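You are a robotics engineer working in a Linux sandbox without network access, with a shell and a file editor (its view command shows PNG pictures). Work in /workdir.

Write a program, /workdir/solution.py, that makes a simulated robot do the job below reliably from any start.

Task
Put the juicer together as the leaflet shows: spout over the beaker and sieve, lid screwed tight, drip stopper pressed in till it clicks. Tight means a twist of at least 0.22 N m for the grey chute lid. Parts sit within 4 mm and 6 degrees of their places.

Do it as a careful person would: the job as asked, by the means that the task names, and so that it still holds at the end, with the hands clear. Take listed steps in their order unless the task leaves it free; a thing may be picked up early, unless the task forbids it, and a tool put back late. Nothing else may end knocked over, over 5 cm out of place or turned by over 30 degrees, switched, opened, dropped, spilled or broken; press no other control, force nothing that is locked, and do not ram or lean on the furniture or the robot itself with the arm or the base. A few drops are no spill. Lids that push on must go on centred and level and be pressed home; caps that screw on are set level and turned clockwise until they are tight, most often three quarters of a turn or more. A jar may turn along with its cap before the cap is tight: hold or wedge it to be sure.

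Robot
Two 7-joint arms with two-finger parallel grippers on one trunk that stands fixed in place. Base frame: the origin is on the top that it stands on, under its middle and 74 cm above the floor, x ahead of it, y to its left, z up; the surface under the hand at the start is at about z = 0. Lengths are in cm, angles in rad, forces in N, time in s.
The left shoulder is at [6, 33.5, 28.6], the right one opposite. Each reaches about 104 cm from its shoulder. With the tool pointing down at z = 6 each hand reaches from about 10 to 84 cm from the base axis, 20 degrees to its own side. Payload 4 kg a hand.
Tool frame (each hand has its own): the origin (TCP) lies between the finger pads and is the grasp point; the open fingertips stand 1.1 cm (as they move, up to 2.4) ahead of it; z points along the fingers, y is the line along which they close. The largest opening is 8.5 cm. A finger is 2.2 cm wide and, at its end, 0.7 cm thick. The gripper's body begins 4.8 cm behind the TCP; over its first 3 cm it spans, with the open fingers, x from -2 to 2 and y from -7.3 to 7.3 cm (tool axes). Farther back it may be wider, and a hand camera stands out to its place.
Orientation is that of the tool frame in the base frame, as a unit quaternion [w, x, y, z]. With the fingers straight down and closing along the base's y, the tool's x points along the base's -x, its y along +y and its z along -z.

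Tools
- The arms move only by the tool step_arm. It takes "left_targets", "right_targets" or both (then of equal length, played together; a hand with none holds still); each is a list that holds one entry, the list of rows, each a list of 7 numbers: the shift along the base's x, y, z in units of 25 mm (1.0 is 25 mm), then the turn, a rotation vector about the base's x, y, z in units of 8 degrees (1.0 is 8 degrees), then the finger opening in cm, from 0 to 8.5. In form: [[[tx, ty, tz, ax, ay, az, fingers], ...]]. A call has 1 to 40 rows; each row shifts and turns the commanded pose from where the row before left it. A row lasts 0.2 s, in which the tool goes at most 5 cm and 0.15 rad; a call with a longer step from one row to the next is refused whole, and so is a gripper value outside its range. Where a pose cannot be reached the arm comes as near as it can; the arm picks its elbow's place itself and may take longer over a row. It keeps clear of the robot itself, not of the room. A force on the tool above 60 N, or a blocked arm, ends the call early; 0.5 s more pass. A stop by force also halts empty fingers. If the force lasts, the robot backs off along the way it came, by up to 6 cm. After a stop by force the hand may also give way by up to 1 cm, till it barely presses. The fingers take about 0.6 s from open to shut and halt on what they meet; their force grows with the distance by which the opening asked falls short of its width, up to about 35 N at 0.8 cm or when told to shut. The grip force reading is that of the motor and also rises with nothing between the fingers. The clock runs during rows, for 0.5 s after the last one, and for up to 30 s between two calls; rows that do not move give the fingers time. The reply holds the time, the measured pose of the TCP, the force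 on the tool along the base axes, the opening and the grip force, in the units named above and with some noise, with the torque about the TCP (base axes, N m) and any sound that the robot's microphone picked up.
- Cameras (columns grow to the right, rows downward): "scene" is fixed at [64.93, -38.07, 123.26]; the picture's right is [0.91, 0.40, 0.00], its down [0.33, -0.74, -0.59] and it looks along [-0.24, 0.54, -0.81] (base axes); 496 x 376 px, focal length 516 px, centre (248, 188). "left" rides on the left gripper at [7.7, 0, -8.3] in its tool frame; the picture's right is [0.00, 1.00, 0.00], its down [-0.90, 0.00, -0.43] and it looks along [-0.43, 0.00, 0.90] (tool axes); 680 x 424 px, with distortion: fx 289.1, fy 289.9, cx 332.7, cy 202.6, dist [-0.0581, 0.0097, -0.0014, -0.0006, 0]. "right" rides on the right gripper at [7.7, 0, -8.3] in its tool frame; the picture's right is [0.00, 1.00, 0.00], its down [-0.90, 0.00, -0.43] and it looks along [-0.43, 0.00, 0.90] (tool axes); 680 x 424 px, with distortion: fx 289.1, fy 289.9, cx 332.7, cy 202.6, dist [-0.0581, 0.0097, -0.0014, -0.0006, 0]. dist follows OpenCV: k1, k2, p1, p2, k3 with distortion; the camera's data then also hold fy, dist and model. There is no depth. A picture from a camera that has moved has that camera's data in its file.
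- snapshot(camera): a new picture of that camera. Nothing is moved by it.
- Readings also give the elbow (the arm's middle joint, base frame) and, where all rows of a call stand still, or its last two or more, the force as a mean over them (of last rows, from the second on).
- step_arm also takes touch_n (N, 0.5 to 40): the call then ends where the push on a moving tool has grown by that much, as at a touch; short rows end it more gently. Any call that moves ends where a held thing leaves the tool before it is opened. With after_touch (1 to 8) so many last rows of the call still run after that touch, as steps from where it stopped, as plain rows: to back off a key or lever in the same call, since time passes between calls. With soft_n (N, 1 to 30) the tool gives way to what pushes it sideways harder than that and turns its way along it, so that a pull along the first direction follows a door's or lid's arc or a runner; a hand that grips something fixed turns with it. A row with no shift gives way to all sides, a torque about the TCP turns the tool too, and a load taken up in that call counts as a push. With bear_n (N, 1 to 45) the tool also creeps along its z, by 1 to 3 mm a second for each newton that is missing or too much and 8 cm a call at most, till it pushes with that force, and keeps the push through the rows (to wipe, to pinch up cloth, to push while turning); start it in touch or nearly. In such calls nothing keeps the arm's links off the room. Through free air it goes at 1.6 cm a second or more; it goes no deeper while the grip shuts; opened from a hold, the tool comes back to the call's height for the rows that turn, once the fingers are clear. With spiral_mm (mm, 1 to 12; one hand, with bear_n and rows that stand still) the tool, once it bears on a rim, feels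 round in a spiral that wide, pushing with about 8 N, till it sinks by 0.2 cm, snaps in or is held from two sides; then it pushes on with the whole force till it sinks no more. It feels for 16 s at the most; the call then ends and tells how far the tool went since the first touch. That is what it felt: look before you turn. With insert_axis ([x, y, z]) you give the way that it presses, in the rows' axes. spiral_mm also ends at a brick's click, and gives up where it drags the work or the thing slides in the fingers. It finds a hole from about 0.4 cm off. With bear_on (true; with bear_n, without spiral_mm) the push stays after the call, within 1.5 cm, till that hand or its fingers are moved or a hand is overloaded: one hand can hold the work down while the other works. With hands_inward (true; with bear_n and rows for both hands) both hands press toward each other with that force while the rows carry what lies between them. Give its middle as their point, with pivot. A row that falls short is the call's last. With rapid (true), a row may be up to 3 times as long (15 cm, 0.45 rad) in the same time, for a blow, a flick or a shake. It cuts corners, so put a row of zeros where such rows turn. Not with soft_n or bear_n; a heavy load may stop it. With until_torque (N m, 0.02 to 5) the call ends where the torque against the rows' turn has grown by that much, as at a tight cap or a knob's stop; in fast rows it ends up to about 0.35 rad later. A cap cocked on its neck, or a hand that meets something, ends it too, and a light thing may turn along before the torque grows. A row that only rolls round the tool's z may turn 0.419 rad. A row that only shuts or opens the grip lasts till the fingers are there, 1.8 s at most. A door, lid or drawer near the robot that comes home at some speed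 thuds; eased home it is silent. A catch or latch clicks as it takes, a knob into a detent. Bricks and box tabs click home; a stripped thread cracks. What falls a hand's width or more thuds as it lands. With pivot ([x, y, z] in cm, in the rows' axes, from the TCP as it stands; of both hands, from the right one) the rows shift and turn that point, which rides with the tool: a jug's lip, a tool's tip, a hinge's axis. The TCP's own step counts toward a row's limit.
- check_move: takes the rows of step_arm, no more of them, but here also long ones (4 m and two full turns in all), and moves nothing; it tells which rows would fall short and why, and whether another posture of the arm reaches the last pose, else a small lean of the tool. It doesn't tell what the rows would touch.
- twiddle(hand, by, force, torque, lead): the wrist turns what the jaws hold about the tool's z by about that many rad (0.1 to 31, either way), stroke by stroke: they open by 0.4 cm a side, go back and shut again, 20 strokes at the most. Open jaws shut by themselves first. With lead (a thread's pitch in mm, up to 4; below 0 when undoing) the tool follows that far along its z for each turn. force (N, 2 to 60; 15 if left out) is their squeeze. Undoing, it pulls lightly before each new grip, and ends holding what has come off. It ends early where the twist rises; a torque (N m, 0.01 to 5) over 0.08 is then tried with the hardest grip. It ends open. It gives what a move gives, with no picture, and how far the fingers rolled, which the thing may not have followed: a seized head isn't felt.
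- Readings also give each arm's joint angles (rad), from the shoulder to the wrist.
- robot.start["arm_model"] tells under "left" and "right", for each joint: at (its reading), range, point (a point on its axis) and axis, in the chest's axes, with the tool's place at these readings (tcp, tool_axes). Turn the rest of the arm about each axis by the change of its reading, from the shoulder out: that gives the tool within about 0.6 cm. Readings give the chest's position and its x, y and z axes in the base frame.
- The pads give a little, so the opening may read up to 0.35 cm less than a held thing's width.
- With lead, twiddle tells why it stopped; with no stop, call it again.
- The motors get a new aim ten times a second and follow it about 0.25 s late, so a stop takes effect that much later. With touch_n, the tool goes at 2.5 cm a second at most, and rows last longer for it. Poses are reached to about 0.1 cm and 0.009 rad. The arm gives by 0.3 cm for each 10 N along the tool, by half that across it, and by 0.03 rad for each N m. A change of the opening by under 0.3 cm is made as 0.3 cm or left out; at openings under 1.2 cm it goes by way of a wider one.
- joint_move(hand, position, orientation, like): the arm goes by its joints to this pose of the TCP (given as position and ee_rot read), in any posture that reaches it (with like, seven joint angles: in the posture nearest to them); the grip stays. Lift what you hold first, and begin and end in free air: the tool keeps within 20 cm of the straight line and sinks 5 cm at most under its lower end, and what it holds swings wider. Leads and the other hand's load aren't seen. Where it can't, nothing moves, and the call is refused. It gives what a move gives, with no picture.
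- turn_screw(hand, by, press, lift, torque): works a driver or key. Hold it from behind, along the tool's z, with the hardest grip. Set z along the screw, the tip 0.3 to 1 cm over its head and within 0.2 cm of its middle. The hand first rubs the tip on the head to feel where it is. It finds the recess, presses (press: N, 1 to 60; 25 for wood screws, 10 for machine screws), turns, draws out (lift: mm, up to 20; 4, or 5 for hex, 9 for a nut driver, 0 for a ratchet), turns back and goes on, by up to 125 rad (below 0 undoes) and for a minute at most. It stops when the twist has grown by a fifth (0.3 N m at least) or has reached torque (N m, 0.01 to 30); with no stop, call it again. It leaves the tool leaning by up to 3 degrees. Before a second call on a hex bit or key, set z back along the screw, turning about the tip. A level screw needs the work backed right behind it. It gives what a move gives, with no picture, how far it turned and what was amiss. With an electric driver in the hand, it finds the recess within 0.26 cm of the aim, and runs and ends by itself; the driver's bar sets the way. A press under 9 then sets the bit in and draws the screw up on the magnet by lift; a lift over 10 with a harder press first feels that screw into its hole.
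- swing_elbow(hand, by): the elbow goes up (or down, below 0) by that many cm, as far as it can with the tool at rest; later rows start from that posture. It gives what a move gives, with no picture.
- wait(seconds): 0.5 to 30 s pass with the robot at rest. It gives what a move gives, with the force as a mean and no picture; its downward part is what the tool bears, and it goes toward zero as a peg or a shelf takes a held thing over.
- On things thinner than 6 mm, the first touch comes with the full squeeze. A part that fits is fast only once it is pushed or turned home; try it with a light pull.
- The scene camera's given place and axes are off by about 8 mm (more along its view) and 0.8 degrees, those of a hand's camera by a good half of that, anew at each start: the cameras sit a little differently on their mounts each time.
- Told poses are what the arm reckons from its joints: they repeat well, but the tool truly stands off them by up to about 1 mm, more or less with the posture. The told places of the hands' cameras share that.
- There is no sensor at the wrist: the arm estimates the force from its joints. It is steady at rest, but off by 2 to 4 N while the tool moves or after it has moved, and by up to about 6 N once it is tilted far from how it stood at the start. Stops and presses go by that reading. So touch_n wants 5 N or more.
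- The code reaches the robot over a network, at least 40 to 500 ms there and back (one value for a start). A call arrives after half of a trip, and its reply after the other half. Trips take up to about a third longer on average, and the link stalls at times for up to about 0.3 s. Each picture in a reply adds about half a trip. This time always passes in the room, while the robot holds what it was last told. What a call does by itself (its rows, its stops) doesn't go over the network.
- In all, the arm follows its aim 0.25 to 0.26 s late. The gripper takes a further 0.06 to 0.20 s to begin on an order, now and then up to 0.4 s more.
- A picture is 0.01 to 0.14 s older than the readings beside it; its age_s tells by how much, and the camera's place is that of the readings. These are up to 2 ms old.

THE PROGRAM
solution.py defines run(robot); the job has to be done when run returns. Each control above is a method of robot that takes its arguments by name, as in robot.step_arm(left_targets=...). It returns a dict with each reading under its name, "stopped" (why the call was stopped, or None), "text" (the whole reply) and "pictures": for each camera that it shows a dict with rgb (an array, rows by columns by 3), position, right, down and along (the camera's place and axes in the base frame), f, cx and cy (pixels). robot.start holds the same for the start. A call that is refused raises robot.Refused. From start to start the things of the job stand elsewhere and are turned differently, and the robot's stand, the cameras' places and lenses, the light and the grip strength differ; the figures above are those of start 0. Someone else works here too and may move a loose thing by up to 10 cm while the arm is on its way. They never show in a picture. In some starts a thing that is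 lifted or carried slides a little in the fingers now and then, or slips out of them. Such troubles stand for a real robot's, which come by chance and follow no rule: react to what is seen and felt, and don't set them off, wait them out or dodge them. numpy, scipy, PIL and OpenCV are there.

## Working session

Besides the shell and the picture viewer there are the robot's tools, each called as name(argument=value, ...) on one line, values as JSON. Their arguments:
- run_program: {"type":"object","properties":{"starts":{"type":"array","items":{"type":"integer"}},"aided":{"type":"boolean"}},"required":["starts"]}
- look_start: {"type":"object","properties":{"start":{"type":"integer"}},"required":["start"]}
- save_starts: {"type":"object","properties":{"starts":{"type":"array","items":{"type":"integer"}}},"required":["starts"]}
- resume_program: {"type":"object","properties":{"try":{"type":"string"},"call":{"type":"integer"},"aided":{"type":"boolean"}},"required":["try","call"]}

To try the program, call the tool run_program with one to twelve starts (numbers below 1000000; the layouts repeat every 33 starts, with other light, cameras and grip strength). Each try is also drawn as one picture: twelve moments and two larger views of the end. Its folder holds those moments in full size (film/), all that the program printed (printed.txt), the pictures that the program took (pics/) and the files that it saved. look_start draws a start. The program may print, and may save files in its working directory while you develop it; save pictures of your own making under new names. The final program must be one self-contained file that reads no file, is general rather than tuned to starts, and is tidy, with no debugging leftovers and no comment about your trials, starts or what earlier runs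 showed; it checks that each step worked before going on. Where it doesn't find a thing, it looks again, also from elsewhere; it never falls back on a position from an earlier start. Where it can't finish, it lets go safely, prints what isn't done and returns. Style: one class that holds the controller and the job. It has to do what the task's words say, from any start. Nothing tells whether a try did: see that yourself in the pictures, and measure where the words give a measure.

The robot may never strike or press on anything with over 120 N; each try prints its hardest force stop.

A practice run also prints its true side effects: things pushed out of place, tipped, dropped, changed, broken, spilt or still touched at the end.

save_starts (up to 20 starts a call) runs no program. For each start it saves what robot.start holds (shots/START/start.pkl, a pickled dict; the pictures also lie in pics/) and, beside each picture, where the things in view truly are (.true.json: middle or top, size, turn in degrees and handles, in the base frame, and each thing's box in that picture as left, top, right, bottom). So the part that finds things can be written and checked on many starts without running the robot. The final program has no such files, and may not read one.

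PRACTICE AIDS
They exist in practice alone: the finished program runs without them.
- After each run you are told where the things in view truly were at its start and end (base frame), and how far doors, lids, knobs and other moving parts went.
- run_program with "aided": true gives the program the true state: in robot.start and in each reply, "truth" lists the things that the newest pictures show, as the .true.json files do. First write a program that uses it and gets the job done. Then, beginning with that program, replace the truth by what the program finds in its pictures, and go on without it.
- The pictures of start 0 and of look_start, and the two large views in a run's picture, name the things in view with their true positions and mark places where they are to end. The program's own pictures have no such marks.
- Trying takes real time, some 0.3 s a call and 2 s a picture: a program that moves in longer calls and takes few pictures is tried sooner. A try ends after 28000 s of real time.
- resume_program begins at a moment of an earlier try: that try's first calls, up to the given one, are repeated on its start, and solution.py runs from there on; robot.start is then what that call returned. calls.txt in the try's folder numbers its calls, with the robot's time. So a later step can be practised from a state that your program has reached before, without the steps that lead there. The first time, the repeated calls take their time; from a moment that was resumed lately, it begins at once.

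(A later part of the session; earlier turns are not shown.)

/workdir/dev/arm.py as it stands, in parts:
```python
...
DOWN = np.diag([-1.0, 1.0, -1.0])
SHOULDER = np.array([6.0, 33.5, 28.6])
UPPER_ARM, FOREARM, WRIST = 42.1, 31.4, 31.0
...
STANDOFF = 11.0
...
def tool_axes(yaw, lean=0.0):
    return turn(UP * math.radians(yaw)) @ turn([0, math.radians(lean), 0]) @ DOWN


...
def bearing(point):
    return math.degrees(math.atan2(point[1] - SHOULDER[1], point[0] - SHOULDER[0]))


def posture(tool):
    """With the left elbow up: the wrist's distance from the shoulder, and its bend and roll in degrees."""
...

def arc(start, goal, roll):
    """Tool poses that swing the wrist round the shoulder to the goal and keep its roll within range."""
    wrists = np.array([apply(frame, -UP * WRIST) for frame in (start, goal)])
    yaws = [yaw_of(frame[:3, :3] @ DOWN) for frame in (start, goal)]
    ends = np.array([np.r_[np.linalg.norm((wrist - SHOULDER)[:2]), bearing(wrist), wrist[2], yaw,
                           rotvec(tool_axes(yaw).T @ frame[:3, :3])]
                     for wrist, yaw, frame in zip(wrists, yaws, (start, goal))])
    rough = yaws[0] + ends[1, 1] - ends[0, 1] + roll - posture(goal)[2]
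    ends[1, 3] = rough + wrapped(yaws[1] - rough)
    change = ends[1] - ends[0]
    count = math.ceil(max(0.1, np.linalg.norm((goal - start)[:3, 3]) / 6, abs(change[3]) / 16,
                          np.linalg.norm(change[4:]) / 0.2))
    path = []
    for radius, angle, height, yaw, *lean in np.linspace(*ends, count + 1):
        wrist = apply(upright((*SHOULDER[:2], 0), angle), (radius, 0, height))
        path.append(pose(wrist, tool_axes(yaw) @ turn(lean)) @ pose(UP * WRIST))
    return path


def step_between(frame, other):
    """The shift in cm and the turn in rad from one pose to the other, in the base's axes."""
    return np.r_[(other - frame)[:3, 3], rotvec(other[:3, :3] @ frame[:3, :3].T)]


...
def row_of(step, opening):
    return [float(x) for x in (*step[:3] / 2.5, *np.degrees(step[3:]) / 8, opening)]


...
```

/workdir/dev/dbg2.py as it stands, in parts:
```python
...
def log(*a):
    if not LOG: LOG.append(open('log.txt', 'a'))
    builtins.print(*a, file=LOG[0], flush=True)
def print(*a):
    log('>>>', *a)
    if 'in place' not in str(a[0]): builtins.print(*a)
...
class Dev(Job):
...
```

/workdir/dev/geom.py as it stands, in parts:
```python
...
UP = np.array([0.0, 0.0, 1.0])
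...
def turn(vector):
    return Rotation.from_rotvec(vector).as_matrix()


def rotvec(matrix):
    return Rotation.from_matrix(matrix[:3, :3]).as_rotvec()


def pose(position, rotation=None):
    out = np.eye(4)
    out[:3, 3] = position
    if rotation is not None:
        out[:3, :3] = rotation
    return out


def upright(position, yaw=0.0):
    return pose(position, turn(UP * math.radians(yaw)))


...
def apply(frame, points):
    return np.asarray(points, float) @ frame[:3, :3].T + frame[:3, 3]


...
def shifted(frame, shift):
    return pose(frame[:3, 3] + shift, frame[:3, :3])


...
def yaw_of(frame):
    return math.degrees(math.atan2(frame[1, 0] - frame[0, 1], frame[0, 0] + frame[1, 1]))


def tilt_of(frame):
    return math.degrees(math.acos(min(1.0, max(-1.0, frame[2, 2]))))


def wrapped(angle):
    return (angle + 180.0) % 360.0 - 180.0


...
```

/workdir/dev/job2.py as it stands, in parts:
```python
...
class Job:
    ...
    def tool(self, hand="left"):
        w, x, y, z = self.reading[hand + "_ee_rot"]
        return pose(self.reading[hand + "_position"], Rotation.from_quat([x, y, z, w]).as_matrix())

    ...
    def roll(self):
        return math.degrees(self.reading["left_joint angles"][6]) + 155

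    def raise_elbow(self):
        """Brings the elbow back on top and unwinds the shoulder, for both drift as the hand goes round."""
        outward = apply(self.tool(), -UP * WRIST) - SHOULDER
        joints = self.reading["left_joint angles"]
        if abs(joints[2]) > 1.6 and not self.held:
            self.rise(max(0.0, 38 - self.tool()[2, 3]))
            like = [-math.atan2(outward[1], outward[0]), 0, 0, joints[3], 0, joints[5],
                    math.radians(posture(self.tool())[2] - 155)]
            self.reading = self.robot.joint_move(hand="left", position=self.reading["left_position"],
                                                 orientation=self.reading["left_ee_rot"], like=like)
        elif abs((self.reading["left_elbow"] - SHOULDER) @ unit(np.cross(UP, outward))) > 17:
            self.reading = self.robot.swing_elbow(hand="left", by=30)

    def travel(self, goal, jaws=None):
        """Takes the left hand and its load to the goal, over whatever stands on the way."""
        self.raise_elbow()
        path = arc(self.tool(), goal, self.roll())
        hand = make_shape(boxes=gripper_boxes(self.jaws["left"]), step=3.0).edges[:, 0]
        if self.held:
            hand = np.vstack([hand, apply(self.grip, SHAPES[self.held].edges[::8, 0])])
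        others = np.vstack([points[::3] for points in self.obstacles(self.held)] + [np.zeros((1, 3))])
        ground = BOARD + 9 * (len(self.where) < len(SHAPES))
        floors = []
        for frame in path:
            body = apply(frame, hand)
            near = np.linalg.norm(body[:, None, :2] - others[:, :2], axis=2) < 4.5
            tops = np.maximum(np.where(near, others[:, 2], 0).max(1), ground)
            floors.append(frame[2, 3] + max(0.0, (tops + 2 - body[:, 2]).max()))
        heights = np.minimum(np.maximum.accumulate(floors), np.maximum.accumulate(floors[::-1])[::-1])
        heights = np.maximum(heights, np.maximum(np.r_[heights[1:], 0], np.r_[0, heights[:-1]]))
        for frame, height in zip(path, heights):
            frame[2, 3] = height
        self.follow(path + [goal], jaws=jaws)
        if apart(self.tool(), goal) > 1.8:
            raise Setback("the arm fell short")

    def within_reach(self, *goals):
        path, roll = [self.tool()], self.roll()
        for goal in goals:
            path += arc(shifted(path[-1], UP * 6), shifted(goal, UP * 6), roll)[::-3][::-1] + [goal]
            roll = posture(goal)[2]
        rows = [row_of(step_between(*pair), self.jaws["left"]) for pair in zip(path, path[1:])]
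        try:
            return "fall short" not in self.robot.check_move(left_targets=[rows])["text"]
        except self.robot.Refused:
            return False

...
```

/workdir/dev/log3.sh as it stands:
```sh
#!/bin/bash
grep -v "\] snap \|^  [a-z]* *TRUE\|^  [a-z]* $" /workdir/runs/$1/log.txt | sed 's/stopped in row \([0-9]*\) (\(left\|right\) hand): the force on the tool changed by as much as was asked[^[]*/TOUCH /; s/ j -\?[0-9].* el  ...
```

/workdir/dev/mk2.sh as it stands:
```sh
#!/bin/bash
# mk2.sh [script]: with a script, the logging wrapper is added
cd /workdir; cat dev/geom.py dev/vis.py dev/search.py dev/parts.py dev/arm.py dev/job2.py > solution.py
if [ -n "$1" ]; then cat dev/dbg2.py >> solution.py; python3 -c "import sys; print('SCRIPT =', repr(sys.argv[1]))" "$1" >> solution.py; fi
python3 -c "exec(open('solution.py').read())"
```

```bash
cd /workdir/runs; python3 - <<'E'
import glob,re,collections
import numpy as np
for d in sorted(glob.glob('042_start*')):
    J=[]; mv=0
    for l in open(d+'/log.txt'):
        m=re.search(r'\d+s l.* j ((?:-?\d\.\d ){7})el (-?\d+)',l)
        if m: J.append([float(x) for x in m.group(1).split()]+[float(m.group(2))])
        mv+='joint_move' in l
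    J=np.array(J); print(d,mv,'j1',J[:,0].min(),J[:,0].max(),'j2',J[:,1].min(),'j3',J[:,2].min(),J[:,2].max(),'n>1.2',(abs(J[:,2])>1.2).sum(),'of',len(J),'j2<0',(J[:,1]<0).sum())
E
grep "\] [0-9]*s l" 042_start141/log.txt | sed 's/ F \[.*\] g / g /; s/{[^}]*}//' | awk 'NR%3==0' | cut -c1-125 | head -60
```

```text
042_start135 1 j1 -1.4 0.7 j2 -0.4 j3 -2.4 0.7 n>1.2 6 of 159 j2<0 58
042_start136 0 j1 -1.4 0.5 j2 -0.4 j3 -1.6 0.7 n>1.2 4 of 182 j2<0 52
042_start137 1 j1 -1.2 0.7 j2 -0.6 j3 -2.4 0.7 n>1.2 3 of 170 j2<0 55
042_start138 0 j1 -1.4 0.7 j2 -0.4 j3 -1.6 0.7 n>1.2 4 of 150 j2<0 58
042_start139 0 j1 -1.0 0.7 j2 -0.4 j3 -1.3 0.7 n>1.2 1 of 148 j2<0 57
042_start140 1 j1 -1.4 0.5 j2 -0.7 j3 -2.4 0.4 n>1.2 6 of 149 j2<0 56
042_start141 1 j1 -1.3 0.5 j2 -0.4 j3 -2.4 0.4 n>1.2 6 of 147 j2<0 53
042_start142 0 j1 -1.4 0.5 j2 -0.4 j3 -1.5 0.5 n>1.2 3 of 174 j2<0 58
  [6] 15s l  [29.05, 5.05, 33.29] yaw -179.9 tilt 15.9 g 8.53 0.1 j -0.1 0.2 -1.3 1.8 0.4 1.3 -1.3 el 6  
  [11] 50s ljoint_move  [24.68, 31.08, 38.06] yaw 100.7 tilt 5.0 g 8.53 0.0 j 0.0 -0.3 -0.1 1.9 0.0 1.6 1.2 el -3  
  [16] 59s l  [25.05, 38.95, 23.85] yaw -109.2 tilt 5.2 g 8.53 0.0 j -0.3 -0.1 0.1 2.2 -0.1 1.1 -0.8 el 0  
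  [22] 98s l  [42.2, 52.03, 12.61] yaw -135.0 tilt 10.1 g 7.43 0.0 j -0.9 0.7 -0.6 1.7 0.3 1.1 -0.6 el 10  
  [27] 103s l  [41.73, 51.78, 12.75] yaw -135.0 tilt 10.0 g 5.56 34.8 j -0.9 0.7 -0.6 1.7 0.3 1.0 -0.6 el 11  
  [32] 110s l  [23.52, 45.12, 10.34] yaw -120.0 tilt 10.4 g 6.57 0.0 j -1.2 0.4 -0.6 2.4 0.2 0.7 -0.6 el 8  
  [37] 117s l  [41.68, 17.37, 12.71] yaw 165.0 tilt 9.8 g 7.43 0.0 j -0.2 0.7 -0.9 1.8 0.5 1.1 -0.7 el 15  
  [42] 122s l  [41.14, 17.42, 12.69] yaw 165.0 tilt 10.1 g 5.56 34.7 j -0.2 0.7 -0.9 1.8 0.5 1.1 -0.7 el 15  
  [47] 129s l  [23.52, 24.95, 10.31] yaw 119.9 tilt 10.5 g 6.57 0.1 j -0.3 0.5 -1.1 2.4 0.7 0.8 -0.3 el 15  
  [52] 137s l  [41.41, 26.89, 7.15] yaw -135.1 tilt 9.8 g 7.56 0.1 j -0.4 0.7 -0.6 2.0 0.3 0.7 -1.2 el 11  
  [57] 142s l  [41.13, 26.64, 7.53] yaw -135.0 tilt 10.1 g 5.68 34.9 j -0.4 0.6 -0.6 2.0 0.3 0.7 -1.2 el 11  
  [62] 151s l  [23.52, 24.93, 11.76] yaw 119.9 tilt 9.5 g 6.64 0.1 j -0.3 0.4 -1.2 2.4 0.6 0.8 -0.3 el 14  
  [67] 157s l  [19.94, 11.62, 10.39] yaw 179.7 tilt 0.0 g 2.11 0.0 j 0.3 0.4 -0.8 2.4 0.6 0.6 -1.6 el 10  
  [72] 162s l  [20.08, 11.56, 10.29] yaw 180.0 tilt 0.3 g 0.52 33.1 j 0.3 0.4 -0.8 2.4 0.5 0.6 -1.6 el 10  
  [77] 173s l  [23.44, 40.12, 17.25] yaw 179.4 tilt 0.2 g 1.4 0.1 j -0.7 -0.1 -0.3 2.4 -0.0 0.8 0.4 el -1  
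  [82] 179s l  [40.84, 45.29, 7.88] yaw -179.7 tilt 0.3 g 2.8 0.1 j -0.5 0.5 -0.3 2.1 0.2 0.6 0.1 el 4  
  [87] 184s l  [41.02, 45.3, 8.53] yaw -179.7 tilt 0.3 g 1.2 35.3 j -0.5 0.5 -0.3 2.1 0.2 0.6 0.1 el 4  
  [92] 191s l  [23.55, 43.32, 17.27] yaw 179.3 tilt 0.7 g 2.0 0.1 j -0.8 -0.0 -0.2 2.4 0.0 0.8 0.5 el -0  
  [97] 197s l  [40.87, 39.45, 6.85] yaw -135.1 tilt 0.1 g 3.28 0.1 j -0.4 0.5 -0.3 2.1 0.3 0.5 -0.9 el 5  
  [102] 202s l  [40.96, 39.46, 7.78] yaw -134.7 tilt 0.2 g 1.6 34.8 j -0.4 0.5 -0.3 2.1 0.3 0.6 -0.9 el 5  
  [107] 210s l  [23.47, 26.46, 16.95] yaw 135.1 tilt 0.5 g 2.44 0.1 j -0.4 -0.1 -0.7 2.4 -0.1 0.8 0.6 el -2  
  [111] 215s l  [25.23, 39.78, 17.92] yaw 159.5 tilt 0.5 g 1.64 0.1 j -0.6 -0.1 -0.3 2.4 -0.0 0.8 0.7 el -1  
  [119] 233s l  [25.24, 39.71, 17.31] yaw 159.7 tilt 0.2 g 1.6 0.1 j -0.6 -0.0 -0.3 2.4 -0.0 0.8 0.7 el -1  
  [123] 239s l  [41.85, 33.64, 14.49] yaw -164.9 tilt 4.1 g 5.19 0.0 j -0.4 0.4 -0.5 2.0 0.2 0.9 -0.5 el 6  
  [128] 243s l  [40.99, 33.53, 3.59] yaw -165.2 tilt 3.8 g 3.28 2.9 j -0.3 0.6 -0.3 2.1 0.4 0.5 -0.6 el 6  
  [133] 250s l  [23.62, 35.0, 16.75] yaw 164.4 tilt 2.9 g 3.44 7.3 j -0.7 -0.0 -0.5 2.4 -0.0 0.8 0.4 el -1  
  [138] 255s l  [23.56, 35.02, 15.47] yaw 164.9 tilt 2.9 g 4.28 0.0 j -0.6 -0.0 -0.5 2.5 0.0 0.7 0.4 el -0  
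  [142] 262s l  [23.67, 34.99, 16.29] yaw 164.7 tilt 3.8 g 2.28 0.1 j -0.6 -0.0 -0.5 2.4 0.0 0.8 0.4 el -0  stopped in row 16
  [145] 266s l  [23.47, 35.07, 17.51] yaw 164.9 tilt 3.8 g 2.28 0.2 j -0.6 -0.1 -0.5 2.4 -0.0 0.9 0.4 el -1  stopped in row 2
  [150] 273s l  [37.05, 68.13, 10.34] yaw -120.2 tilt 0.2 g 2.28 0.1 j -0.9 0.6 -0.1 1.7 0.1 0.8 -0.3 el 2  
  [155] 277s l  [37.01, 68.23, 11.51] yaw -119.7 tilt 0.3 g 0.52 32.2 j -0.9 0.6 -0.1 1.7 0.1 0.8 -0.2 el 2  
  [160] 289s l  [23.71, 30.4, 19.73] yaw -178.7 tilt 0.0 g 1.4 0.0 j -0.5 -0.2 -0.5 2.4 -0.1 0.9 0.0 el -5  
  [165] 296s l  [29.72, -2.29, 11.39] yaw 135.3 tilt 0.1 g 2.2 0.1 j 0.5 0.6 -0.7 1.8 0.6 0.9 -0.7 el 12  
  [170] 301s l  [29.76, -2.37, 12.53] yaw 134.8 tilt 0.5 g 0.52 33.0 j 0.5 0.6 -0.7 1.8 0.5 0.9 -0.7 el 12  
  [175] 313s l  [23.7, 31.04, 20.7] yaw -179.0 tilt 1.1 g 1.4 0.2 j -0.5 -0.2 -0.5 2.4 -0.1 1.0 0.1 el -6  
  [180] 320s l  [32.55, 10.56, 10.17] yaw 150.0 tilt 0.1 g 3.21 0.0 j 0.2 0.5 -0.7 2.1 0.5 0.7 -0.7 el 11  
  [185] 324s l  [32.52, 10.49, 10.61] yaw 150.0 tilt 0.3 g 1.55 35.2 j 0.2 0.5 -0.7 2.1 0.5 0.7 -0.7 el 11  
  [190] 333s l  [23.5, 35.07, 20.02] yaw -164.8 tilt 0.3 g 2.37 0.0 j -0.7 -0.2 -0.5 2.4 -0.1 0.9 0.0 el -5  
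  [195] 340s l  [20.62, 57.75, 12.06] yaw -119.8 tilt 0.2 g 6.16 0.1 j -1.1 0.3 -0.0 2.3 0.0 0.6 -0.0 el 1  
  [200] 345s l  [20.75, 57.78, 12.08] yaw -120.2 tilt 0.3 g 4.61 35.0 j -1.1 0.3 -0.0 2.3 0.0 0.6 -0.0 el 1  
  [205] 354s l  [23.6, 35.0, 24.58] yaw -164.8 tilt 0.2 g 5.45 0.1 j -0.7 -0.3 -0.4 2.3 -0.1 1.1 0.1 el -7  
  [209] 400s ltwiddle  [23.49, 34.99, 24.09] yaw -166.7 tilt 0.5 g 6.85 0.0 j -0.4 -0.2 -0.2 2.3 -0.1 1.1 -0.0 el -3 ['finger
  [214] 406s l  [36.75, 55.41, 8.61] yaw -135.1 tilt 0.1 g 2.0 0.0 j -0.6 0.5 0.0 2.0 -0.0 0.6 -0.1 el -0  
  [219] 410s l  [36.91, 55.33, 9.72] yaw -135.1 tilt 0.4 g 0.43 32.0 j -0.6 0.5 0.0 2.0 -0.0 0.6 -0.1 el -0  
  [224] 419s l  [23.7, 30.91, 28.66] yaw -178.6 tilt 0.6 g 1.4 0.0 j -0.3 -0.3 -0.2 2.2 -0.1 1.3 0.0 el -5  
  [229] 427s l  [21.46, 69.54, 13.01] yaw -105.0 tilt 0.2 g 4.4 0.0 j -1.0 0.4 0.3 1.9 -0.2 0.8 0.0 el -4  
  [234] 432s l  [21.46, 69.47, 13.17] yaw -105.0 tilt 0.3 g 2.76 34.5 j -1.0 0.4 0.3 1.9 -0.2 0.8 0.1 el -3  
  [239] 444s l  [23.69, 35.09, 29.24] yaw -149.5 tilt 0.6 g 3.64 0.1 j -0.3 -0.3 -0.1 2.1 -0.0 1.3 -0.3 el -3  
  [243] 447s l  [23.72, 35.07, 36.22] yaw -149.5 tilt 0.6 g 4.44 0.1 j -0.3 -0.3 -0.1 1.9 -0.0 1.5 -0.3 el -3  
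```

```bash
cd /workdir/dev; python3 - <<'E'
s=open('arm.py').read()
old=s[s.index('def arc('):s.index('def step_between')]
new='''def arc(start, goal, roll, behind=WRIST):
    """Tool poses that swing the point so far behind the TCP round the shoulder and keep the roll within range."""
    points = np.array([apply(frame, -UP * behind) for frame in (start, goal)])
    yaws = [yaw_of(frame[:3, :3] @ DOWN) for frame in (start, goal)]
    ends = np.array([np.r_[np.linalg.norm((point - SHOULDER)[:2]), bearing(point), point[2], yaw,
                           rotvec(tool_axes(yaw).T @ frame[:3, :3])]
                     for point, yaw, frame in zip(points, yaws, (start, goal))])
    swing = bearing(apply(goal, -UP * WRIST)) - bearing(apply(start, -UP * WRIST))
    rough = yaws[0] + swing + roll - posture(goal)[2]
    ends[1, 3] = rough + wrapped(yaws[1] - rough)
    change = ends[1] - ends[0]
    count = math.ceil(max(0.1, np.linalg.norm((goal - start)[:3, 3]) / 6, abs(change[3]) / 16,
                          np.linalg.norm(change[4:]) / 0.2))
    path = []
    for radius, angle, height, yaw, *lean in np.linspace(*ends, count + 1):
        point = apply(upright((*SHOULDER[:2], 0), angle), (radius, 0, height))
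        path.append(pose(point, tool_axes(yaw) @ turn(lean)) @ pose(UP * behind))
    return path


'''
open('arm.py','w').write(s.replace(old,new))
s=open('job2.py').read()
s=s.replace("if abs(joints[2]) > 1.6 and not self.held:","if (abs(joints[2]) > 1.3 or abs(joints[0]) > 2.4) and not self.held:")
s=s.replace('''        path = arc(self.tool(), goal, self.roll())
''','''        # A fallen part is righted about the fingers, lest it swing out over the edge of the top.
        righting = self.held and tilt_of(self.where[self.held]) > 45
        path = arc(self.tool(), goal, self.roll(), 0 if righting else WRIST)
''')
old=s[s.index("    def within_reach"):s.index("        rows = [row_of(step_between(*pair)")]
new='''    def within_reach(self, take, put):
        """Whether the arm can go to a fallen part, and take it from there to where it is put."""
        there = arc(shifted(self.tool(), UP * 6), take @ pose(-UP * STANDOFF), self.roll())
        onward = arc(shifted(take, UP * 6), shifted(put, UP * 6), posture(take)[2], 0)
        path = [self.tool(), *there[::-3][::-1], take, *onward[::-2][::-1], put]
'''
s=s.replace(old,new)
open('job2.py','w').write(s)
E
printf "pass\n" > /tmp/cases.txt; ./mk2.sh "only(job,'042_start136/v246.pkl','pusher')"
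```

```text
(no output)
```

resume_program(try="042_start136", call=246, aided=true)

```text
start 136: the program ran to its end; ended at 593 s after 39 calls; force stops 0; side effects: none; picture: runs/045_start136/film.png
truly, at the start (base frame, cm): orange beaker middle [41.0, 17.5, 5.1], turned 90.0 degrees; black pulp cup middle [41.7, 51.7, 5.1], turned 90.0 degrees; white sieve middle [41.0, 26.5, 2.4], turned 90.0 degrees; grey juicing bowl middle [20.0, 6.6, 3.9], turned 90.0 degrees; red seal middle [41.0, 33.5, 1.6], turned 90.0 degrees; green wiper ring middle [33.0, 70.5, 3.9], turned 90.0 degrees; strainer basket middle [32.5, 0.5, 4.4], turned 90.0 degrees; brown auger middle [32.5, 10.5, 3.8], turned 90.0 degrees; cream hopper middle [33.9, 58.3, 3.0], turned 90.0 degrees; black pusher middle [21.5, 69.5, 5.3], turned 90.0 degrees; yellow pulp gate middle [41.0, 45.3, 2.7], turned 90.0 degrees; grey chute lid middle [20.7, 57.8, 4.9], turned 90.0 degrees; orange drip stopper middle [41.0, 39.5, 2.4], turned 90.0 degrees; juicer base middle [23.5, 35.0, 8.2], turned 90.0 degrees; juicer board middle [29.5, 35.0, 1.1], turned 90.0 degrees
truly, at the end (base frame, cm): orange beaker middle [23.5, 25.0, 5.7], turned 45.0 degrees; black pulp cup middle [23.5, 44.9, 5.7], turned 105.0 degrees; white sieve middle [23.6, 25.0, 9.6], turned -15.0 degrees; grey juicing bowl middle [23.5, 35.1, 13.9], turned 91.0 degrees; cream hopper middle [23.6, 35.1, 25.0], turned 46.0 degrees; black pusher middle [23.6, 35.0, 24.3], turned 131.0 degrees; yellow pulp gate middle [23.4, 43.3, 14.3], turned 90.0 degrees; grey chute lid middle [23.6, 35.0, 20.1], turned 45.0 degrees; orange drip stopper middle [23.6, 26.4, 14.6], turned -4.0 degrees; juicer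 base middle [23.6, 35.0, 8.2], turned 90.0 degrees; juicer board middle [29.5, 35.0, 1.1], turned 90.0 degrees
CASE pass
The juicer is put together.
```

```bash
cd /workdir/dev; ./log3.sh 045_start136 170 | grep -v "fit \|guesses" | sed -n '6,48p'
```

```text
pusher plan w 2.8 pen 0.39 take 0.01 [34.97 65.7   4.59] tilt 34 yaw -132 put 4.72 [23.15 34.22 28.67] tilt 50 yaw -120
  [8] check_move every row is in reach
pusher plan w 2.8 pen 0.39 take 0.01 [34.3  64.96  4.49] tilt 34 yaw -132 put 3.66 [22.36 69.14  8.76] tilt 50 yaw -30
  [9] 544s l  [38.47, 69.62, 13.56] yaw -131.6 tilt 33.9 F [2.0, -2.0, -1.3] g 4.44 0.0  
  [11] 545s l  [35.74, 66.6, 7.92] yaw -131.6 tilt 34.1 F [0.6, -2.0, -0.6] g 4.44 0.0  
  [13] 548s l {'touch_n': 8} [34.3, 64.8, 4.41] yaw -132.1 tilt 34.1 F [-0.3, -3.5, -0.2] g 4.44 0.2  
  [14] 550s l  [34.33, 64.82, 4.44] yaw -132.1 tilt 34.1 F [-0.1, -3.4, -0.2] g 2.76 36.3  
   grip pusher [-0.    0.04 -0.  ] [0.1 0.2 0.2]  above -17.19 true [0. 0. 0.] tilt 84 err [ 0.01 -0.06  0.01]
  [16] 552s l  [34.27, 64.82, 7.42] yaw -132.1 tilt 34.1 F [0.5, -2.4, -1.1] g 2.76 35.8  
  [17] 556s l  [22.44, 69.16, 11.74] yaw -30.3 tilt 49.9 F [2.4, -0.3, -4.0] g 2.76 35.5  
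   grip pusher [ 0.02  0.01 -0.07] [ 0.  -0.2  0.2]  above -15.89 true [-0.05  0.   -0.01] tilt 0 err [0.04 0.03 0.05]
  [19] 560s l {'touch_n': 6} [22.25, 69.19, 8.73] yaw -29.5 tilt 50.0 F [0.6, 0.0, -0.5] g 2.76 35.9  TOUCH 
  [20] 561s l  [22.25, 69.19, 8.72] yaw -29.7 tilt 50.0 F [0.7, -0.1, -0.8] g 3.64 0.0  
  [21] 563s l  [22.32, 69.13, 15.77] yaw -29.6 tilt 49.8 F [1.4, -0.4, -1.8] g 3.64 0.0  
pusher plan w 2.8 pen 0.00 take 0.02 [21.5  69.64 10.22] tilt 0 yaw -105 put 0.84 [23.63 35.08 29.14] tilt 0 yaw -150
  [22] 565s lswing_elbow {'by': 30} [22.27, 69.17, 15.72] yaw -29.7 tilt 50.0 F [1.3, 0.4, -1.1] g 3.64 0.1  
  [23] 570s l  [21.47, 69.6, 21.25] yaw -104.8 tilt 0.2 F [0.4, 0.6, -1.4] g 4.44 0.0  
  [25] 572s l  [21.47, 69.73, 13.08] yaw -105.3 tilt 0.2 F [0.8, -1.1, -0.6] g 4.44 0.1  
  [27] 574s l {'touch_n': 8} [21.51, 69.79, 10.16] yaw -104.8 tilt 0.1 F [1.3, -1.1, -0.9] g 4.44 0.0  
  [28] 576s l  [21.52, 69.8, 10.18] yaw -104.8 tilt 0.0 F [1.6, -1.2, -0.5] g 2.76 36.3  
   grip pusher [-0.04 -0.01  0.01] [ 0.5  0.5 -0. ]  above -18.97 true [0. 0. 0.] tilt 0 err [-0.03 -0.02 -0.03]
  [30] 577s l  [21.45, 69.71, 13.22] yaw -104.7 tilt 0.1 F [-0.6, -0.9, -1.7] g 2.76 35.9  
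  [31] 582s l  [23.79, 35.24, 34.6] yaw -149.5 tilt 0.5 F [-1.1, -0.9, -2.5] g 2.76 36.0  
   grip pusher [-0.01  0.    0.  ] [ 0.2  0.2 -0. ]  above 5.45 true [-0.1  -0.   -0.08] tilt 0 err [ 0.05  0.04 -0.11]
  [33] 588s l {'touch_n': 7} [23.8, 35.14, 29.19] yaw -149.6 tilt 1.0 F [-0.3, -0.2, -0.5] g 2.76 35.6  TOUCH 
   grip pusher [ 0.05 -0.05  0.  ] [-0.1  0.1  0. ]  above 0.03 true [-0.01 -0.    0.01] tilt 1 err [-0.01  0.07 -0.02]
  [35] 590s l  [23.8, 35.15, 29.18] yaw -149.6 tilt 1.0 F [0.7, -0.1, -1.4] g 3.64 0.1  
  [36] 591s l  [23.79, 35.18, 36.21] yaw -149.6 tilt 0.9 F [1.1, -0.9, -0.5] g 3.64 0.0  
   RESULT pusher True [ 0.04  0.03 -0.03] tilt 1 yaw 30 TRUE@37 [23.6, 35.0, 24.3] yaw 131.0 tilt 0 z [19.9, 28.7]
>>> pusher: in place
  [38] 592s l  [23.78, 35.18, 36.16] yaw -149.6 tilt 1.0 F [1.1, -0.8, -0.3] g 4.44 0.1  
  [39] 593s l  [23.78, 35.18, 36.16] yaw -149.6 tilt 1.0 F [1.1, -0.9, -0.3] g 4.44 0.1  
>>> The juicer is put together.
END 
  seal  
  wiper  
```

```bash
cd /workdir/dev; cat > /tmp/cases.txt <<'E'
Dev.slips={'cup':3,'seal':7,'lid':7}
Dev.slips={'beaker':4,'wiper':5,'hopper':7}
Dev.slips={'sieve':4,'basket':6,'pusher':4}
Dev.slips={'bowl':5,'auger':6,'hopper':4}
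Dev.slips={'gate':3,'wiper':8,'pusher':10}
Dev.slips={'stopper':4,'basket':9,'lid':10}
E
./mk2.sh "next_case(); job.run()"
```

```text
(no output)
```

run_program(starts=[143,144,145,146,147,148], aided=true)

```text
start 143: the program ran to its end; ended at 668 s after 335 calls; force stops 0; side effects: none; picture: runs/046_start143/film.png
truly, at the start (base frame, cm): orange beaker middle [41.0, 17.5, 5.1], turned 90.0 degrees; black pulp cup middle [41.7, 51.7, 5.1], turned 90.0 degrees; white sieve middle [41.0, 26.5, 2.4], turned 90.0 degrees; grey juicing bowl middle [20.0, 6.6, 3.9], turned 90.0 degrees; red seal middle [41.0, 33.5, 1.6], turned 90.0 degrees; green wiper ring middle [33.0, 70.5, 3.9], turned 90.0 degrees; strainer basket middle [32.5, 0.5, 4.4], turned 90.0 degrees; brown auger middle [32.5, 10.5, 3.8], turned 90.0 degrees; cream hopper middle [33.9, 58.3, 3.0], turned 90.0 degrees; black pusher middle [21.5, 69.5, 5.3], turned 90.0 degrees; yellow pulp gate middle [41.0, 45.3, 2.7], turned 90.0 degrees; grey chute lid middle [20.7, 57.8, 4.9], turned 90.0 degrees; orange drip stopper middle [41.0, 39.5, 2.4], turned 90.0 degrees; juicer base middle [23.5, 35.0, 8.2], turned 90.0 degrees; juicer board middle [29.5, 35.0, 1.1], turned 90.0 degrees
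truly, at the end (base frame, cm): orange beaker middle [23.6, 25.1, 5.7], turned 26.0 degrees; black pulp cup middle [23.6, 45.0, 5.7], turned 105.0 degrees; white sieve middle [23.6, 25.1, 9.6], turned -15.0 degrees; grey juicing bowl middle [23.6, 35.1, 13.9], turned 91.0 degrees; cream hopper middle [23.7, 35.0, 25.0], turned -49.0 degrees; black pusher middle [23.7, 35.1, 24.3], turned 45.0 degrees; yellow pulp gate middle [23.4, 43.2, 14.3], turned 91.0 degrees; grey chute lid middle [23.6, 35.0, 20.1], turned 47.0 degrees; orange drip stopper middle [23.7, 26.4, 14.6], turned -14.0 degrees; juicer base middle [23.5, 35.0, 8.2], turned 90.0 degrees; juicer board middle [29.5, 35.0, 1.1], turned 90.0 degrees
CASE Dev.slips={'beaker':4,'wiper':5,'hopper':7}
beaker: it slipped out of the fingers
wiper: it slipped out of the fingers
hopper: it slipped out of the fingers
The juicer is put together.

start 144: the program ran to its end; ended at 328 s after 164 calls; force stops 0; side effects: none; picture: runs/046_start144/film.png
truly, at the start (base frame, cm): orange beaker middle [41.0, 17.5, 5.1], turned 90.0 degrees; black pulp cup middle [41.7, 51.7, 5.1], turned 90.0 degrees; white sieve middle [41.0, 26.5, 2.4], turned 90.0 degrees; grey juicing bowl middle [20.0, 6.6, 3.9], turned 90.0 degrees; red seal middle [41.0, 33.5, 1.6], turned 90.0 degrees; green wiper ring middle [33.0, 70.5, 3.9], turned 90.0 degrees; strainer basket middle [32.5, 0.5, 4.4], turned 90.0 degrees; brown auger middle [32.5, 10.5, 3.8], turned 90.0 degrees; cream hopper middle [33.9, 58.3, 3.0], turned 90.0 degrees; black pusher middle [21.5, 69.5, 5.3], turned 90.0 degrees; yellow pulp gate middle [41.0, 45.3, 2.7], turned 90.0 degrees; grey chute lid middle [20.7, 57.8,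 4.9], turned 90.0 degrees; orange drip stopper middle [41.0, 39.5, 2.4], turned 90.0 degrees; juicer base middle [23.5, 35.0, 8.2], turned 90.0 degrees; juicer board middle [29.5, 35.0, 1.1], turned 90.0 degrees
truly, at the end (base frame, cm): orange beaker middle [23.6, 25.0, 5.7], turned 46.0 degrees; black pulp cup middle [23.5, 45.0, 5.7], turned 105.0 degrees; white sieve middle [23.6, 25.1, 9.6], turned -15.0 degrees; grey juicing bowl middle [23.5, 35.2, 13.9], turned 90.0 degrees; red seal middle [41.0, 33.5, 1.6], turned 90.0 degrees; green wiper ring middle [33.0, 70.5, 3.9], turned 90.0 degrees; strainer basket middle [32.5, 0.5, 4.4], turned 90.0 degrees; brown auger middle [32.5, 10.5, 3.8], turned 90.0 degrees; cream hopper middle [33.9, 58.3, 3.0], turned 90.0 degrees; black pusher middle [21.5, 69.5, 5.3], turned 90.0 degrees; yellow pulp gate middle [23.4, 43.3, 14.3], turned 90.0 degrees; grey chute lid middle [20.7, 57.8, 4.9], turned 90.0 degrees; orange drip stopper middle [35.3, 34.6, 1.8], turned 74.0 degrees; juicer base middle [23.5, 35.0, 8.2], turned 90.0 degrees; juicer board middle [29.5, 35.0, 1.1], turned 90.0 degrees
CASE Dev.slips={'stopper':4,'basket':9,'lid':10}
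stopper: it slipped out of the fingers
stopper: the hand cannot get at it
stopper: the hand cannot get at it
stopper: the hand cannot get at it
stopper: the hand cannot get at it
stopper: the hand cannot get at it
stopper: the hand cannot get at it
stopper: the hand cannot get at it
stopper: the hand cannot get at it
stopper: the hand cannot get at it
stopper: the hand cannot get at it
stopper: the hand cannot get at it
stopper: the hand cannot get at it
Not done: stopper, seal, wiper, basket, auger, lid, hopper, pusher

start 145: the program ran to its end; ended at 733 s after 347 calls; force stops 0; side effects: none; picture: runs/046_start145/film.png
truly, at the start (base frame, cm): orange beaker middle [41.0, 17.5, 5.1], turned 90.0 degrees; black pulp cup middle [41.7, 51.7, 5.1], turned 90.0 degrees; white sieve middle [41.0, 26.5, 2.4], turned 90.0 degrees; grey juicing bowl middle [20.0, 6.6, 3.9], turned 90.0 degrees; red seal middle [41.0, 33.5, 1.6], turned 90.0 degrees; green wiper ring middle [33.0, 70.5, 3.9], turned 90.0 degrees; strainer basket middle [32.5, 0.5, 4.4], turned 90.0 degrees; brown auger middle [32.5, 10.5, 3.8], turned 90.0 degrees; cream hopper middle [33.9, 58.3, 3.0], turned 90.0 degrees; black pusher middle [21.5, 69.5, 5.3], turned 90.0 degrees; yellow pulp gate middle [41.0, 45.3, 2.7], turned 90.0 degrees; grey chute lid middle [20.7, 57.8, 4.9], turned 90.0 degrees; orange drip stopper middle [41.0, 39.5, 2.4], turned 90.0 degrees; juicer base middle [23.5, 35.0, 8.2], turned 90.0 degrees; juicer board middle [29.5, 35.0, 1.1], turned 90.0 degrees
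truly, at the end (base frame, cm): orange beaker middle [23.4, 25.1, 5.7], turned 45.0 degrees; black pulp cup middle [23.5, 44.9, 5.7], turned 105.0 degrees; white sieve middle [23.4, 25.2, 9.6], turned -15.0 degrees; grey juicing bowl middle [23.6, 35.1, 13.9], turned 91.0 degrees; cream hopper middle [23.6, 35.0, 25.0], turned 46.0 degrees; black pusher middle [23.6, 35.1, 24.3], turned 98.0 degrees; yellow pulp gate middle [23.4, 43.2, 14.3], turned 91.0 degrees; grey chute lid middle [23.6, 35.0, 20.1], turned 47.0 degrees; orange drip stopper middle [23.7, 26.4, 14.6], turned -3.0 degrees; juicer base middle [23.5, 35.0, 8.2], turned 90.0 degrees; juicer board middle [29.5, 35.0, 1.1], turned 90.0 degrees
CASE Dev.slips={'gate':3,'wiper':8,'pusher':10}
gate: it slipped out of the fingers
gate: the hand cannot get at it
wiper: it slipped out of the fingers
pusher: it slipped out of the fingers
The juicer is put together.

start 146: the program ran to its end; ended at 756 s after 356 calls; force stops 0; side effects: none; picture: runs/046_start146/film.png
truly, at the start (base frame, cm): orange beaker middle [41.0, 17.5, 5.1], turned 90.0 degrees; black pulp cup middle [41.7, 51.7, 5.1], turned 90.0 degrees; white sieve middle [41.0, 26.5, 2.4], turned 90.0 degrees; grey juicing bowl middle [20.0, 6.6, 3.9], turned 90.0 degrees; red seal middle [41.0, 33.5, 1.6], turned 90.0 degrees; green wiper ring middle [33.0, 70.5, 3.9], turned 90.0 degrees; strainer basket middle [32.5, 0.5, 4.4], turned 90.0 degrees; brown auger middle [32.5, 10.5, 3.8], turned 90.0 degrees; cream hopper middle [33.9, 58.3, 3.0], turned 90.0 degrees; black pusher middle [21.5, 69.5, 5.3], turned 90.0 degrees; yellow pulp gate middle [41.0, 45.3, 2.7], turned 90.0 degrees; grey chute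 lid middle [20.7, 57.8, 4.9], turned 90.0 degrees; orange drip stopper middle [41.0, 39.5, 2.4], turned 90.0 degrees; juicer base middle [23.5, 35.0, 8.2], turned 90.0 degrees; juicer board middle [29.5, 35.0, 1.1], turned 90.0 degrees
truly, at the end (base frame, cm): orange beaker middle [23.5, 25.1, 5.7], turned 45.0 degrees; black pulp cup middle [23.5, 44.9, 5.7], turned 105.0 degrees; white sieve middle [23.6, 25.1, 9.6], turned 4.0 degrees; grey juicing bowl middle [23.6, 35.1, 13.9], turned 91.0 degrees; cream hopper middle [23.7, 35.0, 25.0], turned 45.0 degrees; black pusher middle [23.7, 35.1, 24.3], turned 153.0 degrees; yellow pulp gate middle [23.4, 43.3, 14.3], turned 91.0 degrees; grey chute lid middle [23.6, 35.0, 20.1], turned 46.0 degrees; orange drip stopper middle [23.7, 26.4, 14.6], turned -11.0 degrees; juicer base middle [23.5, 35.0, 8.2], turned 90.0 degrees; juicer board middle [29.5, 35.0, 1.1], turned 90.0 degrees
CASE Dev.slips={'sieve':4,'basket':6,'pusher':4}
sieve: it slipped out of the fingers
basket: it slipped out of the fingers
pusher: it slipped out of the fingers
The juicer is put together.

start 147: the program ran to its end; ended at 499 s after 229 calls; force stops 0; side effects: none; picture: runs/046_start147/film.png
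truly, at the start (base frame, cm): orange beaker middle [41.0, 17.5, 5.1], turned 90.0 degrees; black pulp cup middle [41.7, 51.7, 5.1], turned 90.0 degrees; white sieve middle [41.0, 26.5, 2.4], turned 90.0 degrees; grey juicing bowl middle [20.0, 6.6, 3.9], turned 90.0 degrees; red seal middle [41.0, 33.5, 1.6], turned 90.0 degrees; green wiper ring middle [33.0, 70.5, 3.9], turned 90.0 degrees; strainer basket middle [32.5, 0.5, 4.4], turned 90.0 degrees; brown auger middle [32.5, 10.5, 3.8], turned 90.0 degrees; cream hopper middle [33.9, 58.3, 3.0], turned 90.0 degrees; black pusher middle [21.5, 69.5, 5.3], turned 90.0 degrees; yellow pulp gate middle [41.0, 45.3, 2.7], turned 90.0 degrees; grey chute lid middle [20.7, 57.8, 4.9], turned 90.0 degrees; orange drip stopper middle [41.0, 39.5, 2.4], turned 90.0 degrees; juicer base middle [23.5, 35.0, 8.2], turned 90.0 degrees; juicer board middle [29.5, 35.0, 1.1], turned 90.0 degrees
truly, at the end (base frame, cm): orange beaker middle [23.6, 25.1, 5.7], turned 46.0 degrees; black pulp cup middle [23.5, 44.9, 5.7], turned 108.0 degrees; white sieve middle [23.7, 25.1, 9.6], turned -15.0 degrees; grey juicing bowl middle [23.6, 35.1, 13.9], turned 90.0 degrees; red seal middle [32.6, 34.0, 1.6], turned 90.0 degrees; green wiper ring middle [33.0, 70.5, 3.9], turned 90.0 degrees; strainer basket middle [32.5, 0.5, 4.4], turned 90.0 degrees; brown auger middle [32.5, 10.5, 3.8], turned 90.0 degrees; cream hopper middle [33.9, 58.3, 3.0], turned 90.0 degrees; black pusher middle [21.5, 69.5, 5.3], turned 90.0 degrees; yellow pulp gate middle [23.7, 43.2, 14.3], turned 90.0 degrees; grey chute lid middle [20.7, 57.8, 4.9], turned 90.0 degrees; orange drip stopper middle [23.6, 26.4, 14.6], turned -20.0 degrees; juicer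 base middle [23.5, 35.0, 8.2], turned 90.0 degrees; juicer board middle [29.5, 35.0, 1.1], turned 90.0 degrees
CASE Dev.slips={'cup':3,'seal':7,'lid':7}
cup: it slipped out of the fingers
seal: it slipped out of the fingers
seal: the hand cannot get at it
seal: the hand cannot get at it
seal: the hand cannot get at it
seal: the hand cannot get at it
seal: the hand cannot get at it
seal: the hand cannot get at it
Not done: seal, wiper, basket, auger, lid, hopper, pusher

start 148: the program ran to its end; ended at 461 s after 190 calls; force stops 0; side effects: none; picture: runs/046_start148/film.png
truly, at the start (base frame, cm): orange beaker middle [41.0, 17.5, 5.1], turned 90.0 degrees; black pulp cup middle [41.7, 51.7, 5.1], turned 90.0 degrees; white sieve middle [41.0, 26.5, 2.4], turned 90.0 degrees; grey juicing bowl middle [20.0, 6.6, 3.9], turned 90.0 degrees; red seal middle [41.0, 33.5, 1.6], turned 90.0 degrees; green wiper ring middle [33.0, 70.5, 3.9], turned 90.0 degrees; strainer basket middle [32.5, 0.5, 4.4], turned 90.0 degrees; brown auger middle [32.5, 10.5, 3.8], turned 90.0 degrees; cream hopper middle [33.9, 58.3, 3.0], turned 90.0 degrees; black pusher middle [21.5, 69.5, 5.3], turned 90.0 degrees; yellow pulp gate middle [41.0, 45.3, 2.7], turned 90.0 degrees; grey chute lid middle [20.7, 57.8, 4.9], turned 90.0 degrees; orange drip stopper middle [41.0, 39.5, 2.4], turned 90.0 degrees; juicer base middle [23.5, 35.0, 8.2], turned 90.0 degrees; juicer board middle [29.5, 35.0, 1.1], turned 90.0 degrees
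truly, at the end (base frame, cm): orange beaker middle [41.2, 17.8, 5.1], turned 180.0 degrees; black pulp cup middle [23.5, 44.9, 5.7], turned 105.0 degrees; white sieve middle [9.2, 21.5, 2.4], turned 121.0 degrees; grey juicing bowl middle [26.0, 20.1, 4.6], turned 67.0 degrees; red seal middle [41.0, 33.5, 1.6], turned 90.0 degrees; green wiper ring middle [33.0, 70.5, 3.9], turned 90.0 degrees; strainer basket middle [32.5, 0.5, 4.4], turned 90.0 degrees; brown auger middle [32.5, 10.5, 3.8], turned 90.0 degrees; cream hopper middle [33.9, 58.3, 3.0], turned 90.0 degrees; black pusher middle [21.5, 69.5, 5.3], turned 90.0 degrees; yellow pulp gate middle [41.0, 45.3, 2.7], turned 90.0 degrees; grey chute lid middle [20.7, 57.8, 4.9], turned 90.0 degrees; orange drip stopper middle [41.0, 39.5, 2.4], turned 90.0 degrees; juicer base middle [23.5, 35.0, 8.2], turned 90.0 degrees; juicer board middle [29.5, 35.0, 1.1], turned 90.0 degrees
CASE Dev.slips={'bowl':5,'auger':6,'hopper':4}
sieve: it is no longer where it was
bowl: it slipped out of the fingers
beaker: it is no longer where it was
beaker: the hand cannot get at it
beaker: the hand cannot get at it
beaker: the hand cannot get at it
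beaker: the hand cannot get at it
beaker: the hand cannot get at it
beaker: the hand cannot get at it
beaker: the hand cannot get at it
beaker: the hand cannot get at it
beaker: the hand cannot get at it
beaker: the hand cannot get at it
beaker: the hand cannot get at it
beaker: the hand cannot get at it
Not done: beaker, sieve, bowl, gate, stopper, seal, wiper, basket, auger, lid, hopper, pusher
```

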